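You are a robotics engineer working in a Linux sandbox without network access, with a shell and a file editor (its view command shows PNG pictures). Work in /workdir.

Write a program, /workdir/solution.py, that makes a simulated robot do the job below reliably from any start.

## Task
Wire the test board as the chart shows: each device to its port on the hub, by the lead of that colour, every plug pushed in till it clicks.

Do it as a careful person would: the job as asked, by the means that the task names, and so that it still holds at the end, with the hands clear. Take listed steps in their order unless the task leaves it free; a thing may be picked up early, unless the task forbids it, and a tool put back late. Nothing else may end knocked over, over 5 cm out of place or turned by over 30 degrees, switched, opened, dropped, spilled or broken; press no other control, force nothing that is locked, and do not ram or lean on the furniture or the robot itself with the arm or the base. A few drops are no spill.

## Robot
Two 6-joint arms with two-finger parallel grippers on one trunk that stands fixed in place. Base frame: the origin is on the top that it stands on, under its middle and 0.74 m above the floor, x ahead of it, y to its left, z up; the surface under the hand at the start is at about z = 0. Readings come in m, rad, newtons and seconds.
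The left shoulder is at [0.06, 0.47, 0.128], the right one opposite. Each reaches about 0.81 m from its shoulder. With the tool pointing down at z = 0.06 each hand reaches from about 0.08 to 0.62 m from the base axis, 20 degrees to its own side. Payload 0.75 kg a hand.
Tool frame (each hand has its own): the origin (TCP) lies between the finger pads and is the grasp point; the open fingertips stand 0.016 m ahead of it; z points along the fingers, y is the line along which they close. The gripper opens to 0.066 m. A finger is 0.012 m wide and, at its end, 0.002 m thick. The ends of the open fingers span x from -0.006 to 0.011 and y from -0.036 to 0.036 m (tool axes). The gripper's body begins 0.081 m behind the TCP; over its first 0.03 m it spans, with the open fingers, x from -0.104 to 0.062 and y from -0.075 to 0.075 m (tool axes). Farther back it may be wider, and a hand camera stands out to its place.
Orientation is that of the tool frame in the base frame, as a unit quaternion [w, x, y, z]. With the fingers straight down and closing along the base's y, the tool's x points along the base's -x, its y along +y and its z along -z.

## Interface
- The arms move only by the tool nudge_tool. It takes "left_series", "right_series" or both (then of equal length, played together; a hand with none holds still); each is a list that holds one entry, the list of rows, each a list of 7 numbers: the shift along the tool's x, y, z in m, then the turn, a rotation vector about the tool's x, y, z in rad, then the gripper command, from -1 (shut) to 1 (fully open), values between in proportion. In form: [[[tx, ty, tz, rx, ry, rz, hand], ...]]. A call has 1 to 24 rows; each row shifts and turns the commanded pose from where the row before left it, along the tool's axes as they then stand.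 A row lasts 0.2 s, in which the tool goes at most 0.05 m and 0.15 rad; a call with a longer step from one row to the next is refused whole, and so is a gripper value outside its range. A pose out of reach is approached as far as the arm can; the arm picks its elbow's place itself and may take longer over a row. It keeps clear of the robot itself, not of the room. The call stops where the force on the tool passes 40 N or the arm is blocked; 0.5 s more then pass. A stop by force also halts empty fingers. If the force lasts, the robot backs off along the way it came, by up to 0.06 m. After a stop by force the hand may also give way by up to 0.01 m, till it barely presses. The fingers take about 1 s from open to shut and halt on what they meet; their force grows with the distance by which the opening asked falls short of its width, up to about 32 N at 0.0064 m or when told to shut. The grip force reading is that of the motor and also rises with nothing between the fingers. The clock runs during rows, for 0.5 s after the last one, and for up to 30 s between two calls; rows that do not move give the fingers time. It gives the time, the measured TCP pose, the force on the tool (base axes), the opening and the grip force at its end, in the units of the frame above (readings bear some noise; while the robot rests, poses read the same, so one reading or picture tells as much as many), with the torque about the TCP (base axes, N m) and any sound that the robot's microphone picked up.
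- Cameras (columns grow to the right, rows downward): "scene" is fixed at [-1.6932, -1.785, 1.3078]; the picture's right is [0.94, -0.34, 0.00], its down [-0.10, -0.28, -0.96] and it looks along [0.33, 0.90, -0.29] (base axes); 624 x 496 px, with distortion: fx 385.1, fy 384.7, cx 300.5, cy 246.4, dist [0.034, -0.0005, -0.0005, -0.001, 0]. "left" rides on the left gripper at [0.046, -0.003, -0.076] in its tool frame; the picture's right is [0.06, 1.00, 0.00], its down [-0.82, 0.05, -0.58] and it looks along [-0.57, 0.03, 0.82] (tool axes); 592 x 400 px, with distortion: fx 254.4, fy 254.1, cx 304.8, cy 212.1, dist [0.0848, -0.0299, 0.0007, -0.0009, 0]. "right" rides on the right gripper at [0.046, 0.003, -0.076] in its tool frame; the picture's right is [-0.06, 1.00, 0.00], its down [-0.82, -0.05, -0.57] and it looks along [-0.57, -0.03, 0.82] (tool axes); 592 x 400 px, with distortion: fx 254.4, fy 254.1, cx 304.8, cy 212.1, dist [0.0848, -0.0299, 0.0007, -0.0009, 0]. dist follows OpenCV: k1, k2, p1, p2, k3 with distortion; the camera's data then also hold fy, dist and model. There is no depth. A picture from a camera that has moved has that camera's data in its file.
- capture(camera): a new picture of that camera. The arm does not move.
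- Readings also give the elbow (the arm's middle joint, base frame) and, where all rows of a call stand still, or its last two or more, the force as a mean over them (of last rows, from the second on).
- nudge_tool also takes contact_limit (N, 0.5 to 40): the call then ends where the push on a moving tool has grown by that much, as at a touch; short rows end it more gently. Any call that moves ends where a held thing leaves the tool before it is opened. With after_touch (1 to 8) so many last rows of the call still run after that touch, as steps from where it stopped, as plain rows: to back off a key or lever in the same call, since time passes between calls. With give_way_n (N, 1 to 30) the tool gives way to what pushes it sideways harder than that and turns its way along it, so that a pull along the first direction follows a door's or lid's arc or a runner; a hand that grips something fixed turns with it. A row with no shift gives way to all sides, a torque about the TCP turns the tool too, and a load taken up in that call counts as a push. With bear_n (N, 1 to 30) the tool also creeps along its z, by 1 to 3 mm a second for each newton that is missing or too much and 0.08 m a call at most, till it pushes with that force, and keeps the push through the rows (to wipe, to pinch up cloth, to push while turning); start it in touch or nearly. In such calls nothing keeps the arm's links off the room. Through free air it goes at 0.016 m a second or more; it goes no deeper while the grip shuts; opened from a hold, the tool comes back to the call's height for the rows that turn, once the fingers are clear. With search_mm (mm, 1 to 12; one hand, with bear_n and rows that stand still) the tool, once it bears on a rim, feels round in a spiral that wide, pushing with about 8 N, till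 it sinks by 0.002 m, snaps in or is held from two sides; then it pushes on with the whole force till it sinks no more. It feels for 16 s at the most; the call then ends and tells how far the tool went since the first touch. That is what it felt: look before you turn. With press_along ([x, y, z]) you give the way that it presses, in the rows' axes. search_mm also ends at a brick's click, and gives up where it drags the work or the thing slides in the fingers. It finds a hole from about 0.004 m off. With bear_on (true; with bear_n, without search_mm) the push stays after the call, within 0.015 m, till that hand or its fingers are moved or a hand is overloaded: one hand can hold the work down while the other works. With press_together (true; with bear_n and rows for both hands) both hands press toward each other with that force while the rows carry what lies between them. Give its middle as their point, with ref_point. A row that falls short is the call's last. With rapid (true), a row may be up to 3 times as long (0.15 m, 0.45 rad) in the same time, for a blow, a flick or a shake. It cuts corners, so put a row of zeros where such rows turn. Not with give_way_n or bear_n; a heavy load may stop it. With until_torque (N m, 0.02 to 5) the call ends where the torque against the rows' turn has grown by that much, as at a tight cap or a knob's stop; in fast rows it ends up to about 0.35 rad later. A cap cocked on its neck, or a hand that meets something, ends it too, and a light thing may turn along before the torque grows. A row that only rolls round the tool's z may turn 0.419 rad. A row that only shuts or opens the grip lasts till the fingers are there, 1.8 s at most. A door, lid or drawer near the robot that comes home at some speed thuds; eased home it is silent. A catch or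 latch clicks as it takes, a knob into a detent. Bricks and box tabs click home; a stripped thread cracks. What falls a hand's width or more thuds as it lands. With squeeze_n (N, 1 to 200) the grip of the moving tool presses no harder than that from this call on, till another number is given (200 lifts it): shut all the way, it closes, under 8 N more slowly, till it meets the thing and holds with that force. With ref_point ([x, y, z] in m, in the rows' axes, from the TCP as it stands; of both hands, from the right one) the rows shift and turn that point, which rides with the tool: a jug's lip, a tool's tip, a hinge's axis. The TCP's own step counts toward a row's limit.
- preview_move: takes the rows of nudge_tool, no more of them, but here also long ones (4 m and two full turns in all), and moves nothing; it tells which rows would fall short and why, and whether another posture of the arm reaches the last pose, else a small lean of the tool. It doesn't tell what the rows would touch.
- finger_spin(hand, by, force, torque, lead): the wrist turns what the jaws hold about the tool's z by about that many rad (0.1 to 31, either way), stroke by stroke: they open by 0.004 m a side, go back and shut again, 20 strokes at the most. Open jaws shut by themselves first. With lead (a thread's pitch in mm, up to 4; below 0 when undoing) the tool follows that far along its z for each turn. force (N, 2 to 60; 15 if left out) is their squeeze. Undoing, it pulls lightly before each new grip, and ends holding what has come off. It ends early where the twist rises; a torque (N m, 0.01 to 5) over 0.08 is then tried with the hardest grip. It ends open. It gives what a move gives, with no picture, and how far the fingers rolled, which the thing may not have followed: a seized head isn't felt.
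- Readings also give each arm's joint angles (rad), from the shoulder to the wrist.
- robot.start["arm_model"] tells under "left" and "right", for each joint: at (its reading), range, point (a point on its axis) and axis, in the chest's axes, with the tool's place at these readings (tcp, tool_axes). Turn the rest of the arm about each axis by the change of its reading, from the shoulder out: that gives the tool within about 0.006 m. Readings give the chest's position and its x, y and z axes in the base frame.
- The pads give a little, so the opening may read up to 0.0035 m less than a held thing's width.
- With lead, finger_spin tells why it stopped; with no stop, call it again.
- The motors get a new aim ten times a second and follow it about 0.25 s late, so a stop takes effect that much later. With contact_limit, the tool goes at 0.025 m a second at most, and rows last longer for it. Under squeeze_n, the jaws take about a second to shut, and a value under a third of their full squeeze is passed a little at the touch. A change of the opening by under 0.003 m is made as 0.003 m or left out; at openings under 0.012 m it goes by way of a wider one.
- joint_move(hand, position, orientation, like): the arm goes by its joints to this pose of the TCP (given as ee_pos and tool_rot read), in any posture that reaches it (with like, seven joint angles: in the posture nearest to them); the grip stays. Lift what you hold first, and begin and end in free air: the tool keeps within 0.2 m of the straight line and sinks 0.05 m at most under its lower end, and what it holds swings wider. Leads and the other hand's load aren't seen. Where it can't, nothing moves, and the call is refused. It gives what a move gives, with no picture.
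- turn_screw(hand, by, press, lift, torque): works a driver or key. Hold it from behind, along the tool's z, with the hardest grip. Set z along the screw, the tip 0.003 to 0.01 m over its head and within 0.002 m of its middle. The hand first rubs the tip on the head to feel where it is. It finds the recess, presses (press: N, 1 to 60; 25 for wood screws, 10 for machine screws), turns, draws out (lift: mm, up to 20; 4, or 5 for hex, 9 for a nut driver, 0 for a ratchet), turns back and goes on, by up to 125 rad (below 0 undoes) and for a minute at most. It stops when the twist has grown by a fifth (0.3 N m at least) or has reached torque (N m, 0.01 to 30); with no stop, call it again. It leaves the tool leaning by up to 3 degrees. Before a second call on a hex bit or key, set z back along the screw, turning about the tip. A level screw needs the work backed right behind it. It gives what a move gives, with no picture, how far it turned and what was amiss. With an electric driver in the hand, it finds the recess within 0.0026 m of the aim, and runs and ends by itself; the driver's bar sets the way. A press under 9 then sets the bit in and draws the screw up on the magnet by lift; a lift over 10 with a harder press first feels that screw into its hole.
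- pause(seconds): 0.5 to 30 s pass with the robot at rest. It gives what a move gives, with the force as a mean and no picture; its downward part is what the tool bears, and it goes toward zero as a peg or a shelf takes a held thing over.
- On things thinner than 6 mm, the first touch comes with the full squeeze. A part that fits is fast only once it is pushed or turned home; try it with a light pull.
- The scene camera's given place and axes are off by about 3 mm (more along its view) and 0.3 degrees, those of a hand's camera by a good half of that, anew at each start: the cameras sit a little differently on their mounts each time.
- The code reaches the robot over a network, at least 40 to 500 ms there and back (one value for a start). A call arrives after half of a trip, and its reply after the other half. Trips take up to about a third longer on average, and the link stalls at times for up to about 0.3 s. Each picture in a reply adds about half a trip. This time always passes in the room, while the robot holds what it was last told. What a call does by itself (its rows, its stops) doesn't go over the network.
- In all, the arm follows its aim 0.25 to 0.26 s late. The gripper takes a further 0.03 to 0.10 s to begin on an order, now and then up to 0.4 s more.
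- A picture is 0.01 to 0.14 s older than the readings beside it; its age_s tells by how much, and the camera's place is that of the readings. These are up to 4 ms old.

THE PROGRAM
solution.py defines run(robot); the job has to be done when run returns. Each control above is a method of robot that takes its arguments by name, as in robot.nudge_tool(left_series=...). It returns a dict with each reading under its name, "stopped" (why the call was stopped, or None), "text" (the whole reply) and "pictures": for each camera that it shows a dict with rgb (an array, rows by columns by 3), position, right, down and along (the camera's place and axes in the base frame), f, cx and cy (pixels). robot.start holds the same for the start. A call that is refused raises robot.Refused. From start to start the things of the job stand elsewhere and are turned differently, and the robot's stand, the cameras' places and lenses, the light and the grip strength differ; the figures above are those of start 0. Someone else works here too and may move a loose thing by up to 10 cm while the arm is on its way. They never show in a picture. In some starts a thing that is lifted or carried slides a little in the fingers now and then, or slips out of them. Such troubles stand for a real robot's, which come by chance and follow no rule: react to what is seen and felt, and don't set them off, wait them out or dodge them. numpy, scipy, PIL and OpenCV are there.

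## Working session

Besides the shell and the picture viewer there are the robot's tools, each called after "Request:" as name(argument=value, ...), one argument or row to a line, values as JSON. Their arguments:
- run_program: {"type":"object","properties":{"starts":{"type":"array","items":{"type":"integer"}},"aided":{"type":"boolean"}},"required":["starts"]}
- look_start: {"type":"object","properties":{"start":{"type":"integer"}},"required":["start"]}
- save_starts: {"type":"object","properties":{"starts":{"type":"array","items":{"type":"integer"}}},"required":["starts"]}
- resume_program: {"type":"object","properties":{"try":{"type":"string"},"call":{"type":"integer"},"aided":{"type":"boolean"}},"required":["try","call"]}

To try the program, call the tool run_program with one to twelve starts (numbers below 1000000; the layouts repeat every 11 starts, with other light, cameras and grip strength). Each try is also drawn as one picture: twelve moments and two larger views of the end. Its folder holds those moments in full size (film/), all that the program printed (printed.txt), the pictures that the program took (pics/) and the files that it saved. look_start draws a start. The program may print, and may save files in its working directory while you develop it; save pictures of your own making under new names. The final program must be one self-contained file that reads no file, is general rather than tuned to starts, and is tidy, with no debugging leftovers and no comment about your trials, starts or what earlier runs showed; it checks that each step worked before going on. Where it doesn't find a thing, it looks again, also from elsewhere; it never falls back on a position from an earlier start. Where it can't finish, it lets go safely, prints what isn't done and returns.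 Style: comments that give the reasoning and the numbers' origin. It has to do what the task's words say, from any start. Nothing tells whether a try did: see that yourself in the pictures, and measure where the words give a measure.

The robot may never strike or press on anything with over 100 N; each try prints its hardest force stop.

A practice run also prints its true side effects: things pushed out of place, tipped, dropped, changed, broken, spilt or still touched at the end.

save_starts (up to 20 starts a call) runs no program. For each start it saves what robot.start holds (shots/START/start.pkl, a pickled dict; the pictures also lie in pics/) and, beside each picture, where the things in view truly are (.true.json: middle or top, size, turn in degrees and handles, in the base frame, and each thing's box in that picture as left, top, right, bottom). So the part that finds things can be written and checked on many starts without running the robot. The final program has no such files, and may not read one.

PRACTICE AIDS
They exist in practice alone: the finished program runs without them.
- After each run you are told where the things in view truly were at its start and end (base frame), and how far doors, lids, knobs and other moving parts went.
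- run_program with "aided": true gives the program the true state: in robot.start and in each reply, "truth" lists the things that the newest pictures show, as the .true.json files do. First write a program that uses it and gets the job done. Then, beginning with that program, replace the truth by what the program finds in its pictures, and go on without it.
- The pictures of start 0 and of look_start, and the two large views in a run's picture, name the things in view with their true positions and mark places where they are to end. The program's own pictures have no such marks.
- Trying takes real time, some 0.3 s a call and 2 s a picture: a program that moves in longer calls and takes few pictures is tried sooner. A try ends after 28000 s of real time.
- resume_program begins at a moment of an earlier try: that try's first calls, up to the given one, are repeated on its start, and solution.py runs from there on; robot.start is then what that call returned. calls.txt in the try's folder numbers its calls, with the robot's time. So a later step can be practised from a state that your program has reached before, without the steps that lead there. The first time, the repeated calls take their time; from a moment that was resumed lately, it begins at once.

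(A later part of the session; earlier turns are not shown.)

View /workdir/v/a.png

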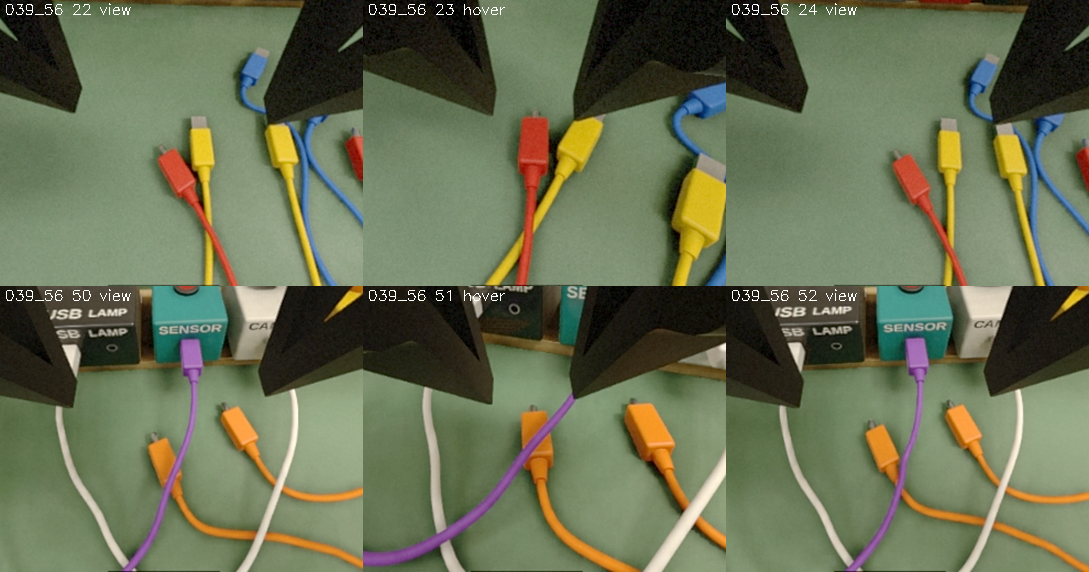

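```bash
cd /workdir && wc -l core.py job.py && cat core.py
```

```text
   850 core.py
   902 job.py
  1752 total
"""Wires the test board as its chart shows.

The arms' readings are off by millimetres and degrees, far more than a socket forgives. So all work is done in the
board's frame (origin on the table under the middle of the hub's front, x into the board, y to the left, z up), and
every hand-camera picture that shows some of the board refines a model of that arm's errors.

1. Each hand finds the board and calibrates itself on the sockets. One hand reads the chart.
2. Each plug is found, seen again from close by, gripped, measured in the fingers and pushed in till it clicks.
3. Each plug is looked at once more. One that stands out or has come loose is done again.

Lengths are in metres, angles in rad, poses are 4 x 4 matrices. A plug's frame lies in the middle of its body, with x
toward its nose and z up. Sizes and colours of the board, the plugs and the chart are measured from hand-camera
pictures; the hand's sizes are from the robot's description.
"""
import copy
import itertools
from contextlib import suppress

import cv2
import numpy as np
from scipy.ndimage import gaussian_filter1d
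from scipy.optimize import linear_sum_assignment
from scipy.spatial.transform import Rotation

import pickle, time  # DBG
np.set_printoptions(precision=1, suppress=True, linewidth=190)  # DBG
LOG = []  # DBG
def show(v): return np.r_[v[:3] / MM, v[3:6] / DEG].round(1)  # DBG
def where(T): return show(difference(T, np.eye(4)))  # DBG
def note(*a): print(len([e for e in LOG if e["kind"] == "look"]), *a)  # DBG
MM = 0.001
DEG = np.pi / 180


# ------------------------------------------------- Poses and fitting -------------------------------------------------

def pose(position=(0, 0, 0), rotation=None):
    T = np.eye(4)
    T[:3, 3] = position
    if rotation is not None:
        T[:3, :3] = rotation
    return T


def rotvec(v):
    return cv2.Rodrigues(np.asarray(v, float))[0]


def step_pose(v):
    """The pose for six numbers: a shift and a rotation vector."""
    return pose(v[:3], rotvec(v[3:6]))


def inverse(T):
    return pose(-T[:3, :3].T @ T[:3, 3], T[:3, :3].T)


def apply(T, points):
    return np.asarray(points, float) @ T[:3, :3].T + T[:3, 3]


def difference(A, B):
    """Shift and turn that lead from pose B to pose A, in the axes that both are given in."""
    return np.r_[A[:3, 3] - B[:3, 3], Rotation.from_matrix(A[:3, :3] @ B[:3, :3].T).as_rotvec()]


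def nearest_rotation(M):
    """Makes a true rotation of axes that are given with rounded figures."""
    u, _, vt = np.linalg.svd(np.asarray(M, float))
    return u @ vt


def heading(plug):
    return np.arctan2(plug[1, 0], plug[0, 0])


def hand_down(position, lean=0.0, yaw=0.0):
    """A tool pose with the fingers down and closing along y. With a lean above zero they point ahead as well."""
    return pose(position, rotvec([0, 0, yaw]) @ rotvec([0, -lean, 0]) @ np.diag([-1.0, 1.0, -1.0]))


def read_pose(reply, hand):
    w, x, y, z = reply[hand + "_tool_rot"]
    return pose(reply[hand + "_ee_pos"], Rotation.from_quat([x, y, z, w]).as_matrix())


def box_corners(x0, x1, width, height):
    return np.array([(x, y * width / 2, z * height / 2) for x in (x0, x1) for y in (-1, 1) for z in (-1, 1)])


def columns(xs, ys, zs):
    """A grid of points, given in mm, as one column along z for each x and y."""
    return np.stack(np.meshgrid(xs, ys, zs, indexing="ij"), -1).reshape(-1, len(zs), 3) * MM


def jacobian(f, x, eps=1e-5):
    """The value of f at x and its derivatives there."""
    f0 = f(x)
    return f0, np.array([(f(x + eps * e) - f0) / eps for e in np.eye(len(x))]).T


def peak_offset(before, at, after):
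    """Where the parabola through three samples has its peak, counted from the middle one."""
    curve = before - 2 * at + after
    return 0.5 * (before - after) / curve if curve < 0 else 0.0


def evolve(score, guesses, jitter, random):
    """Searches for the row with the highest score by breeding from the best ones. Gives that row and its score."""
    for k in range(14):
        scores = score(guesses)
        # Many parents at first keep rival solutions alive. Steps between two parents follow slanting ridges.
        best = guesses[np.argsort(-scores)[:max(20, int(400 * 0.75 ** k))]]
        a, b, c = (best[random.integers(len(best), size=2500)] for _ in range(3))
        bred = a + random.normal(0, jitter, a.shape) * 0.82 ** k + (b - c) * random.choice([0, 0.5], (2500, 1))
        guesses = np.r_[best, bred]
    return guesses[0], scores.max()


# ------------------------------------------------------ Pictures ------------------------------------------------------

# The leads' hues in degrees. The gap between yellow and blue holds the green table.
HUES = {"red": (-20, 15), "orange": (15, 38), "yellow": (38, 64), "blue": (195, 245), "purple": (250, 320)}
COLOURS = [*HUES, "white"]
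# Glare and shade move the warm hues into their neighbours' ranges.
SHADES = {"red": ["red", "orange"], "orange": ["red", "orange", "yellow"], "yellow": ["orange", "yellow"]}
TABLE_RGB = np.array([111.0, 136.0, 97.0])  # seen from above in average light
# One finger's outline as its hand's camera sees it, in the tool frame, with y counted outward from the pad.
FINGER_OUTLINE = np.array([(9, 0, 16), (-2, 0, 16), (-10, 0, -50), (-10, 0, -66),
                           (10, 80, -66), (21, 80, -40), (21, 21, -40)]) * MM


class Picture:
    """A hand camera's picture.

    `reading` is the camera's pose as the robot gives it, `pose` is its pose in the board's frame once that is known,
    and `clear` is 1 at the pixels that nothing hides.
    """

    def __init__(self, data):
        self.rgb = np.asarray(data["rgb"]).astype(np.float32)
        self.grey = self.rgb.mean(axis=2)
        self.focal = np.array([data["f"], data.get("fy", data["f"])], float)
        self.centre = np.array([data["cx"], data["cy"]], float)
        self.dist = np.array(data.get("dist", np.zeros(5)), float)
        axes = np.array([data["right"], data["down"], data["along"]]).T
        self.reading = pose(data["position"], nearest_rotation(axes))
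        self.pose = self.reading
        self.clear = np.ones(self.grey.shape, np.float32)
        self.masks = {}

    def project(self, points, camera=None):
        camera = self.pose if camera is None else camera
        return self.pixels((np.asarray(points, float) - camera[:3, 3]) @ camera[:3, :3])

    def pixels(self, c):
        """OpenCV's lens model for points in the camera's frame."""
        depth = np.maximum(c[..., 2], 1e-4)
        x, y = c[..., 0] / depth, c[..., 1] / depth
        r2 = np.minimum(x * x + y * y, 2.5)  # beyond the picture's corners the polynomial would fold back into it
        k1, k2, p1, p2, k3 = self.dist.tolist()
        k = 1 + r2 * (k1 + r2 * (k2 + r2 * k3))
        xy = np.clip(x * y, -2, 2)
        u = x * k + 2 * p1 * xy + p2 * (r2 + 2 * np.minimum(x * x, r2))
        v = y * k + 2 * p2 * xy + p1 * (r2 + 2 * np.minimum(y * y, r2))
        return np.clip(np.stack([u, v], -1) * self.focal + self.centre, -5000, 5000)

    @staticmethod
    def sample(image, pixels):
        """The image's values at a table of pixels, zero outside the picture."""
        uv = pixels.astype(np.float32)
        return cv2.remap(image, uv[..., 0], uv[..., 1], cv2.INTER_LINEAR)

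    def mask_fingers(self, mount, gap):
        for side in (-1, 1):
            corners = (FINGER_OUTLINE + [0, gap / 2, 0]) * [1, side, 1]
            outline = np.concatenate([np.linspace(a, b, 8) for a, b in zip(corners, np.roll(corners, -1, axis=0))])
            cv2.fillPoly(self.clear, [np.round(self.project(outline, mount)).astype(np.int32)], 0.0)
        self.clear[:2] = 0

    def cover(self, image, corners):
        """Zeroes the image where it shows the convex body with these corners."""
        seen_from = apply(inverse(self.pose), corners)
        if seen_from[:, 2].min() > 0.02:
            cv2.fillConvexPoly(image, cv2.convexHull(np.round(self.pixels(seen_from)).astype(np.int32)), 0.0)

    def without(self, plugs):
        """This picture with these plugs (body and boot, and a millimetre around them) counted as hidden."""
        rest = copy.copy(self)
        rest.clear = self.clear.copy()
        for plug in plugs:
            self.cover(rest.clear, apply(plug, box_corners(-26 * MM, 15 * MM, 17 * MM, 16 * MM)))
        return rest

    def without_leads(self, own):
        """This picture with the leads of the other colours counted as hiding what lies under them."""
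        rest, small = copy.copy(self), np.ones((3, 3), np.uint8)
        for colour in set(COLOURS) - set(SHADES.get(own, [own])):
            mask = cv2.morphologyEx((self.mask(colour) * self.clear).astype(np.uint8), cv2.MORPH_OPEN, small)
            _, labels, stats, _ = cv2.connectedComponentsWithStats(mask)
            # A patch of under 60 px is no longer than a plug, and may be a gleam on it or its metal nose.
            long = np.hypot(stats[:, cv2.CC_STAT_WIDTH], stats[:, cv2.CC_STAT_HEIGHT]) > 60
            rest.clear = rest.clear * (1 - cv2.dilate(mask * long[labels], small))
        return rest

    def table_colour(self):
        """The green table is in every picture, so it serves as the measure of the light and of the camera's cast."""
        rgb = cv2.GaussianBlur(self.rgb, (0, 0), 0.6)
        hue, saturation, value = np.moveaxis(cv2.cvtColor(rgb, cv2.COLOR_RGB2HSV), -1, 0)
        table = (hue > 70) & (hue < 140) & (saturation > 0.14) & (value > 40) & (self.clear > 0)
        return np.median(rgb[table], axis=0) if table.sum() > 500 else TABLE_RGB

    def mask(self, colour):
        """1 where the picture has this lead's colour."""
        if not self.masks:
            self.masks.update({name: mask.astype(np.float32) for name, mask in self.sort_colours().items()})
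        return self.masks[colour]

    def sort_colours(self):
        rgb, green = cv2.GaussianBlur(self.rgb, (0, 0), 0.6), self.table_colour()
        hue, saturation, value = np.moveaxis(cv2.cvtColor(rgb, cv2.COLOR_RGB2HSV), -1, 0)
        # Where the red channel is burnt out, warm colours grow pale and drift toward yellow by up to 10 degrees.
        glare = value > 245
        hue = hue - glare * np.interp(saturation, [0.4, 0.6], [10, 0])
        # White is pale and bright, redder than a gleam on the table, and less red than the wooden plank.
        pale = saturation < np.where(glare, 0.26, 0.33)
        redder = rgb[..., 0] / (rgb[..., 1] + 1) > 1.13 * green[0] / green[1]
        masks = {"white": pale & (value > 0.6 * green[1]) & redder & (rgb[..., 0] < 1.22 * rgb[..., 1])}
        for colour, (low, high) in HUES.items():
            # Warm light dulls blue and purple and gives grey things a warm hue, hence the two thresholds.
            strong = saturation > np.where(glare, 0.26, 0.3 if low > 180 else 0.45)
            masks[colour] = ((hue - low) % 360 < high - low) & strong & (value > 0.2 * green[1])
        return masks


def likeness(off):
    """How well colours agree, from the difference of their logarithms.

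    Shading changes brightness more than hue, so brightness has twice the tolerance. A plain mismatch counts below
    zero, so that it is worse than not being seen.
    """
    light = off.mean(-1)
    return np.exp(-(((off - light[..., None]) ** 2).sum(-1) / 0.3 ** 2 + light ** 2 / 0.6 ** 2) / 2) - 0.3


# ----------------------------------------------------- The board -----------------------------------------------------

# The hub and the six devices stand on one plank, with their sockets in one row in the plane x = 0.
SOCKET_Z = 40 * MM
# name: (y, shape, grey level of the face around it as a share of its rim's)
SOCKETS = {
    "battery": (330 * MM, "round", 0.45), "drive": (252 * MM, "block", 0.6), "arm": (182 * MM, "block", 0.45),
    "POWER": (119 * MM, "round", 0.12), "1": (85 * MM, "block", 0.12), "2": (51 * MM, "block", 0.12),
    "3": (17 * MM, "block", 0.12), "4": (-17 * MM, "block", 0.12), "5": (-51 * MM, "block", 0.12),
    "USB": (-85 * MM, "flat", 0.12), "LAMP": (-119 * MM, "round", 0.12),
    "sensor": (-182 * MM, "block", 0.45), "camera": (-252 * MM, "flat", 1.3), "lamp": (-324 * MM, "round", 0.9),
}
# Width and height of a socket's dark mouth, and the width of the bright rim around it.
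MOUTH = {"block": (13.0 * MM, 8.9 * MM), "flat": (13.0 * MM, 5.4 * MM), "round": (6.1 * MM, 6.1 * MM)}
RIM = 0.9 * MM
# The fronts of the devices and the hub: y from, y to, colour. The colours hold where the table has MAT_RGB.
BOXES = [(0.296, 0.364, (25, 65, 125)), (0.224, 0.280, (90, 88, 85)), (0.154, 0.210, (150, 25, 15)),
         (-0.140, 0.140, (35, 32, 27)), (-0.210, -0.154, (20, 100, 90)), (-0.280, -0.224, (180, 168, 150)),
         (-0.354, -0.294, (185, 140, 10))]
PLANK_RGB, MAT_RGB = (100, 75, 35), (75, 100, 62)
PLANK_EDGE = np.array([4.5, 0.5]) * MM  # x and z of the line where the plank meets the table
# Lowest and highest corners of what the hand has to keep off: the row of boxes, and the taller parts on the devices.
OBSTACLES = [((0, -0.39, 0), (0.1, 0.39, 0.066)), ((0.005, 0.15, 0), (0.1, 0.29, 0.122)),
             ((0.005, -0.36, 0), (0.1, -0.15, 0.122))]


def guess_board(picture):
    """The board's pose in the base frame and the camera's in the board's frame, roughly, from the boxes' colours."""
    points, colours = [], []
    for y0, y1, rgb in BOXES:
        for y in np.linspace(y0 + 0.007, y1 - 0.007, int((y1 - y0) / 0.03) + 2):
            points += [(0, y, 0.022), (0, y, 0.046), (0.006, y, 0.065), (0.004, y, 0.006), (-0.01, y, 0)]
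            colours += [rgb, rgb, rgb, PLANK_RGB, MAT_RGB]
    # Adding 15 grey levels keeps the grain of dark pixels from counting as colour.
    points, wanted = np.array(points, np.float32), np.log(np.array(colours, np.float32) + 15)
    image = np.log(picture.rgb * MAT_RGB / picture.table_colour() + 15).astype(np.float32)
    eye, axes = picture.reading[:3, 3], picture.reading[:3, :3]

    def poses(v):
        """A row holds the board's x, y and heading, and the error of the camera's reading in turn and in height."""
        boards = Rotation.from_rotvec(v[:, 2:3] * [0, 0, 1]).as_matrix()
        turns = boards.transpose(0, 2, 1) @ Rotation.from_rotvec(v[:, 3:6]).as_matrix() @ axes
        return np.einsum("nji,nj->ni", boards, eye - v[:, [0, 1, 6]]), turns

    def score(v):
        places, turns = poses(v)
        uv = picture.pixels((points - places[:, None].astype(np.float32)) @ turns.astype(np.float32))
        fit = (likeness(picture.sample(image, uv) - wanted) * picture.sample(picture.clear, uv)).sum(1)
        return fit - 0.5 * ((v[:, 3:] / errors) ** 2).sum(1)

    # The robot's description puts the hand's true pose some millimetres and 2 to 6 degrees from its reading. The
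    # board is sought wherever the two arms could reach all its sockets.
    errors = np.r_[[3 * DEG] * 3, 6 * MM]
    random = np.random.default_rng(0)
    v = np.c_[random.uniform([0.15, -0.25, -20 * DEG], [0.7, 0.25, 20 * DEG], (30000, 3)),
< truncated lines 305-608 >
...lf + 1, 2 * half + 1), np.float32)
        for part in parts:
            p = apply(pose(middle, rotvec([0, 0, yaw])), part)
            p = eye + (p - eye) * ((middle[2] - eye[2]) / (p[:, 2:] - eye[2]))
            corners = (((p - middle)[:, 1::-1] / MM + half) * 4).astype(np.int32)
            cv2.fillConvexPoly(drawn, cv2.convexHull(corners), 1.0, shift=2)
        both, own = (cv2.matchTemplate(image, drawn, cv2.TM_CCORR) for image in (plan * known, known))
        _, best, _, (j, i) = cv2.minMaxLoc(both / (own + (plan * known).sum() - both + 1))  # overlap over union
        rated.append((best, pose(middle + np.array([i - 14, j - 14, 0]) * MM, rotvec([0, 0, yaw]))))
    return max(rated, key=lambda pair: pair[0])[1]


def find_plugs(whole, colour, leeway=0.0):
    """The loose plugs of this colour in a picture from above, each with the share of its outline that was found.

    With `leeway`, that much less of the outline will do.
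    """
    mask, picture, white = whole.mask(colour), whole.without_leads(colour), colour == "white"
    # A plan of the table in front of the board, at the height of a lying plug's middle, with 1 mm a cell.
    eye, level = picture.pose[:3, 3], BODY[2] / 2
    xs = np.arange(eye[0] - 0.3, min(eye[0] + 0.4, -5 * MM), MM)
    ys = np.arange(eye[1] - 0.35, eye[1] + 0.35, MM)
    if len(xs) < 20:
        return []
    pixels = picture.project(np.stack(np.broadcast_arrays(xs[:, None], ys[None], level), -1))
    plan, known = picture.sample(mask * whole.clear, pixels), picture.sample(picture.clear, pixels)
    # A 7 mm disc doesn't fit into a lead but does into a plug. Closing then mends a plug that a lead cuts in two.
    disc = lambda size: cv2.getStructuringElement(cv2.MORPH_ELLIPSE, (size, size))
    solid = cv2.morphologyEx((plan > 0.5).astype(np.uint8), cv2.MORPH_OPEN, disc(7))
    solid = cv2.morphologyEx(cv2.morphologyEx(solid, cv2.MORPH_CLOSE, disc(9)), cv2.MORPH_OPEN, disc(9))
    _, _, stats, middles = cv2.connectedComponentsWithStats(solid)
    plugs, shapes = [], [PLUG_PARTS] + [PLUG_PARTS + [FLAT_NOSE]] * white
    dimmest = (0.9 if white else 0.6) * whole.table_colour()[1]
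    for area, (j, i) in zip(stats[1:, cv2.CC_STAT_AREA], np.round(middles[1:]).astype(int)):
        if not 150 < area < 2500:  # from a third of a plug's top (420 square mm) to two plugs seen at a slant
            continue
        windows = (np.pad(a, 50)[i:i + 101, j:j + 101] for a in (plan, known))
        rough = rough_pose(*windows, np.array([xs[i], ys[j], level]), eye, shapes)
        plug, share = fit_plug(picture, colour, rough, LYING, picture.pose)
        if share < 0.8:  # it may rest on a lead; this is believed if it fits clearly better and stays above the table
            propped, better = fit_plug(picture, colour, rough @ pose([0, 0, 2 * MM]), PROPPED, picture.pose)
            if better > share + 0.15 and apply(propped, PLUG_PARTS[0])[:, 2].min() > -1.5 * MM:
                plug, share = propped, better
        # The boot tells back from front. A reflection in the table is dimmer than a plug's top.
        lead = boot_evidence(picture, mask, plug) - boot_evidence(picture, mask, plug @ HALF_TURN)
        top = picture.project(apply(plug, columns(range(-12, 13, 4), (-6, 0, 6), [7])))
        bright = np.median(picture.sample(picture.rgb, top).max(-1)) > dimmest
        outlined = share + leeway > (0.65 if area < 800 else 0.55)  # two plugs that touch have no edge between them
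        if outlined and abs(lead) > 0.15 and picture.sample(whole.clear, top).mean() > 0.8 and bright:
            plugs.append((plug if lead > 0 else plug @ HALF_TURN, share))
    return plugs


def absent(picture, colour, plug):
    """Whether the picture shows this plug's place, and no plug of that colour there."""
    top = picture.project(apply(plug, columns(np.arange(-12, 3, 2), np.arange(-4, 5, 2), [7])))
    return picture.sample(picture.clear, top).min() > 0.99 and picture.sample(picture.mask(colour), top).mean() < 0.3


def stands_out(picture, colour, socket):
    """How far a plug stands out of its socket: None if the picture can't tell, infinite if no plug is there."""
    # It may be home, at the detent 4 mm before that, or with its nose barely in.
    fits = [fit_plug(picture, colour, seat(socket, out * MM), IN_SOCKET, picture.pose, darker=0.6) for out in (0, 4, 8)]
    plug, share = max(fits, key=lambda fit: fit[1])
    note("   stands", socket, [(round((seat(socket)[0, 3] - p[0, 3]) / MM, 1), round(s, 2)) for p, s in fits])  # DBG
    if share > 0.6:
        return seat(socket)[0, 3] - plug[0, 3]
    return np.inf if absent(picture, colour, seat(socket)) else None


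class Clutter:
    """Tells where leads run near a plug. A point in space can hold one only if every picture shows a lead there."""

    def __init__(self, colour, plug, pictures):
        self.views, shades = [], SHADES.get(colour, [colour])
        for picture in pictures:
            masks = {c: cv2.morphologyEx(picture.mask(c), cv2.MORPH_OPEN, np.ones((3, 3), np.uint8)) for c in COLOURS}
            picture.cover(masks["white"], apply(plug, box_corners(13 * MM, 28 * MM, 15 * MM, 10 * MM)))  # the nose
            own = np.max([masks.pop(shade) for shade in shades], axis=0)
            # The plug itself and the first piece of its lead are not in the way, but the rest of that lead is.
            rest = own.copy()
            picture.cover(rest, apply(plug, box_corners(-16 * MM, 16 * MM, 20 * MM, 17 * MM)))
            picture.cover(rest, apply(plug, box_corners(-70 * MM, 0, 13 * MM, 15 * MM)))
            bright = picture.rgb.max(-1) > 0.7 * picture.table_colour()[1]  # unlike a reflection on a finger
            self.views.append((picture, np.dstack([np.max([rest, *masks.values()], axis=0), own, rest * bright])))

    def share(self, points):
        """The share of these columns of points that a lead passes through."""
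        always, ever = np.ones(points.shape, bool), np.zeros(points.shape, bool)
        for picture, layers in self.views:
            eye, pixels = picture.pose[:3, 3], picture.project(points)
            # Against the coloured board a lead can't be told, so only lines of sight that end on the table count.
            behind = eye[0] + (points[..., 0] - eye[0]) * eye[2] / np.maximum(eye[2] - points[..., 2], MM)
            known = ((picture.sample(picture.clear, pixels) > 0.99) & (behind < 2 * MM))[..., None]
            shown = picture.sample(layers, pixels) > 0.5
            always, ever = always & (shown | ~known), ever | (shown & known)
        # Where the rest of its own lead crosses above the plug, it is enough that one picture tells the two apart.
        taken = (always[..., 0] & ever[..., 0]) | (always[..., 1] & ever[..., 2])
        return float(taken.any(axis=1).mean())


# ----------------------------------------------- Where an arm truly is -----------------------------------------------

class Kinematics:
    """The robot's own model of an arm, in the base frame."""

    JOINTS = [0, 1, 3, 4, 5, 6]  # of the seven angles that are read, the third belongs to no joint and stays zero

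    def __init__(self, model, chest):
        self.home = np.array(model["at"], float)[self.JOINTS]
        self.range = np.array(model["range"], float)[self.JOINTS]
        self.points = apply(chest, np.array(model["point"], float)[self.JOINTS])
        axes = np.array(model["axis"], float)[self.JOINTS] @ chest[:3, :3].T
        self.axes = axes / np.linalg.norm(axes, axis=1, keepdims=True)
        self.tool = chest @ pose(model["tcp"], nearest_rotation(np.array(model["tool_axes"]).T))

    def forward(self, q, with_jacobian=False):
        T, axes, points = np.eye(4), [], []
        for axis, point, angle in zip(self.axes, self.points, q - self.home):
            axes.append(T[:3, :3] @ axis)
            points.append(apply(T, point))
            R = rotvec(axis * angle)
            T = T @ pose(point - R @ point, R)
        T = T @ self.tool
        if not with_jacobian:
            return T
        return T, np.vstack([np.cross(axes, T[:3, 3] - np.array(points)).T, np.array(axes).T])

    def solve(self, target, q):
        """The joint angles for a tool pose. Steps of 0.3 rad at most keep them in the posture of q."""
        q = np.array(q, float)
        for _ in range(60):
            T, J = self.forward(q, True)
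            error = difference(target, T)
            if np.abs(error).max() < 1e-7:
                break
            change = np.linalg.solve(J.T @ J + 1e-6 * np.eye(6), J.T @ error)
            q += change * min(1.0, 0.3 / np.abs(change).max())
        return q


class Calibration:
    """A Kalman filter that turns an arm's joint readings into true poses in the board's frame.

    Its state has four times six numbers: the base frame's pose on the board, the offsets of the joints, the camera's
    offset on its mount, and an error at the tool that holds only near the present posture (play and sag).
    """

    LOCAL = np.r_[[0.35 * MM] * 3, [0.1 * DEG] * 3]  # what the other three parts leave unexplained
    SURPRISE = np.r_[np.zeros(6), [1 * DEG] * 6, np.zeros(12)]  # added doubt when nothing is where it is expected

    def __init__(self, kinematics, mount):
        self.kinematics, self.mount = kinematics, mount
        self.reset(np.eye(4))

    def reset(self, board):
        self.state = np.zeros(24)
        self.state[:6] = difference(inverse(board), np.eye(4))
        # Board and robot stand on the same level top. The hand's 2 to 6 degrees arise mostly in the light wrist
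        # joints. The camera's figures are those of the robot's description.
        spread = np.r_[20 * MM, 20 * MM, 2 * MM, 0.2 * DEG, 0.2 * DEG, 4 * DEG,
                       np.array([1, 1, 1.5, 3.5, 3.5, 3.5]) * DEG, [1.5 * MM] * 3, [0.25 * DEG] * 3, self.LOCAL]
        self.covariance = np.diag(spread ** 2)
        self.q = None

    def to_base(self, point):
        return apply(inverse(step_pose(self.state[:6])), point)

    def tool(self, q, state=None):
        s = self.state if state is None else state
        return step_pose(s[:6]) @ self.kinematics.forward(q + s[6:12]) @ step_pose(s[18:])

    def camera_on_tool(self, state=None):
        return self.mount @ step_pose((self.state if state is None else state)[12:18])

    def camera(self, q, state=None):
        return self.tool(q, state) @ self.camera_on_tool(state)

    def joints_for(self, target, q):
        """The joint readings at which the tool truly has this pose."""
        s = self.state
        wanted = inverse(step_pose(s[:6])) @ target @ inverse(step_pose(s[18:]))
        return self.kinematics.solve(wanted, q + s[6:12]) - s[6:12]

    def moved_to(self, q):
        """Lets the local error fade: after 0.4 rad in the joints a third of it is left."""
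        if self.q is not None:
            keep = 0.9 * np.exp(-np.linalg.norm(q - self.q) / 0.4)
            fade = np.r_[np.ones(18), [keep] * 6]
            self.state = self.state * fade
            self.covariance = self.covariance * np.outer(fade, fade)
            self.covariance[18:, 18:] += np.diag(self.LOCAL ** 2) * (1 - keep ** 2)
        self.q = q

    def update(self, picture, q, skip=(), guess=None):
        """Learns from a picture and sets its pose. Gives the names of the sockets that were used."""
        self.moved_to(q)
        # The hub's sockets repeat every 34 mm, so a rough guess is also tried to either side.
        guesses = [None] if guess is None else [pose([0, y * MM, 0]) @ guess for y in (0, -20, 20)]
        fits = [self.fit(picture, q, skip, guess, self.covariance) for guess in guesses]
        state, covariance, sockets, edges = max(fits, key=lambda fit: sum(fit[2].values()))
        if not sockets and edges < 3:
            # A wider search finds false marks more easily, so it needs two of them or one that is beyond doubt.
            wider = self.fit(picture, q, skip, guess, self.covariance + np.diag(self.SURPRISE ** 2))
            note("   wider", wider[2:])  # DBG
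            if len(wider[2]) + wider[3] / 4 >= 2 or max(wider[2].values(), default=0) > 0.85:
                state, covariance, sockets, edges = wider
        self.state, self.covariance = state, covariance
        picture.pose = self.camera(q)
        self.edges = edges  # DBG
        return list(sockets)

    def fit(self, picture, q, skip, guess, covariance):
        """Gives the new state and covariance, the sockets that agree with it and how many edge points do."""
        prior, information = self.state, np.linalg.inv(covariance)
        state, used, edges = prior, {}, 0
        for _ in range(0 if guess is None else 3):
            r, J = jacobian(lambda s: difference(self.camera(q, s), guess) / MM, state)
            state = state - np.linalg.solve(information + J.T @ J, J.T @ r + information @ (state - prior))
        for _ in range(4):
            picture.pose = self.camera(q, state)
            # The search reaches four standard deviations, but less than halfway to the next socket.
            ahead = np.array([0, np.clip(picture.pose[1, 3], -0.33, 0.33), SOCKET_Z])
            on_camera = apply(inverse(picture.pose), ahead)
            _, J = jacobian(lambda s: apply(self.camera(q, s), on_camera), state)
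            reach = np.clip(4 * np.sqrt(np.trace(J @ covariance @ J.T)), 3 * MM, 15 * MM)
            sockets, edge = find_sockets(picture, reach, skip), find_plank_edge(picture, reach)
            if len(sockets) + len(edge) == 0:
                break
            # A socket counts in two directions, good to 0.2 px if it matches well. An edge counts in one, to 0.7 px.
            points = np.array([s[1] for s in sockets for _ in (0, 1)] + [e[0] for e in edge])
            seen = np.array([s[2] for s in sockets for _ in (0, 1)] + [e[1] for e in edge])
            normals = np.array([n for _ in sockets for n in ((1, 0), (0, 1))] + [e[2] for e in edge], float)
            noise = np.r_[[0.2 + 2 * max(0, 0.9 - s[3]) for s in sockets for _ in (0, 1)], [0.7] * len(edge)]
            misses = lambda s: ((picture.project(points, self.camera(q, s)) - seen) * normals).sum(1) / noise
            for tolerance in (30, 10, 5, 3, 2, 2):  # false marks lose their weight step by step
                r, J = jacobian(misses, state)
                size = np.abs(r)
                size[:2 * len(sockets)] = np.repeat(np.hypot(*r[:2 * len(sockets)].reshape(-1, 2).T), 2)
                weight = 1 / (1 + (size / tolerance) ** 2) ** 2
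                covariance = np.linalg.inv(information + J.T @ (J * weight[:, None]))
                state = state - covariance @ (J.T @ (weight * r) + information @ (state - prior))
            used = {s[0]: s[3] for s, w in zip(sockets, weight[::2]) if w > 0.15}
            edges = int(np.sum(weight[2 * len(sockets):] > 0.15))
            if reach < 5 * MM:
                break
        return state, covariance, used, edges
```

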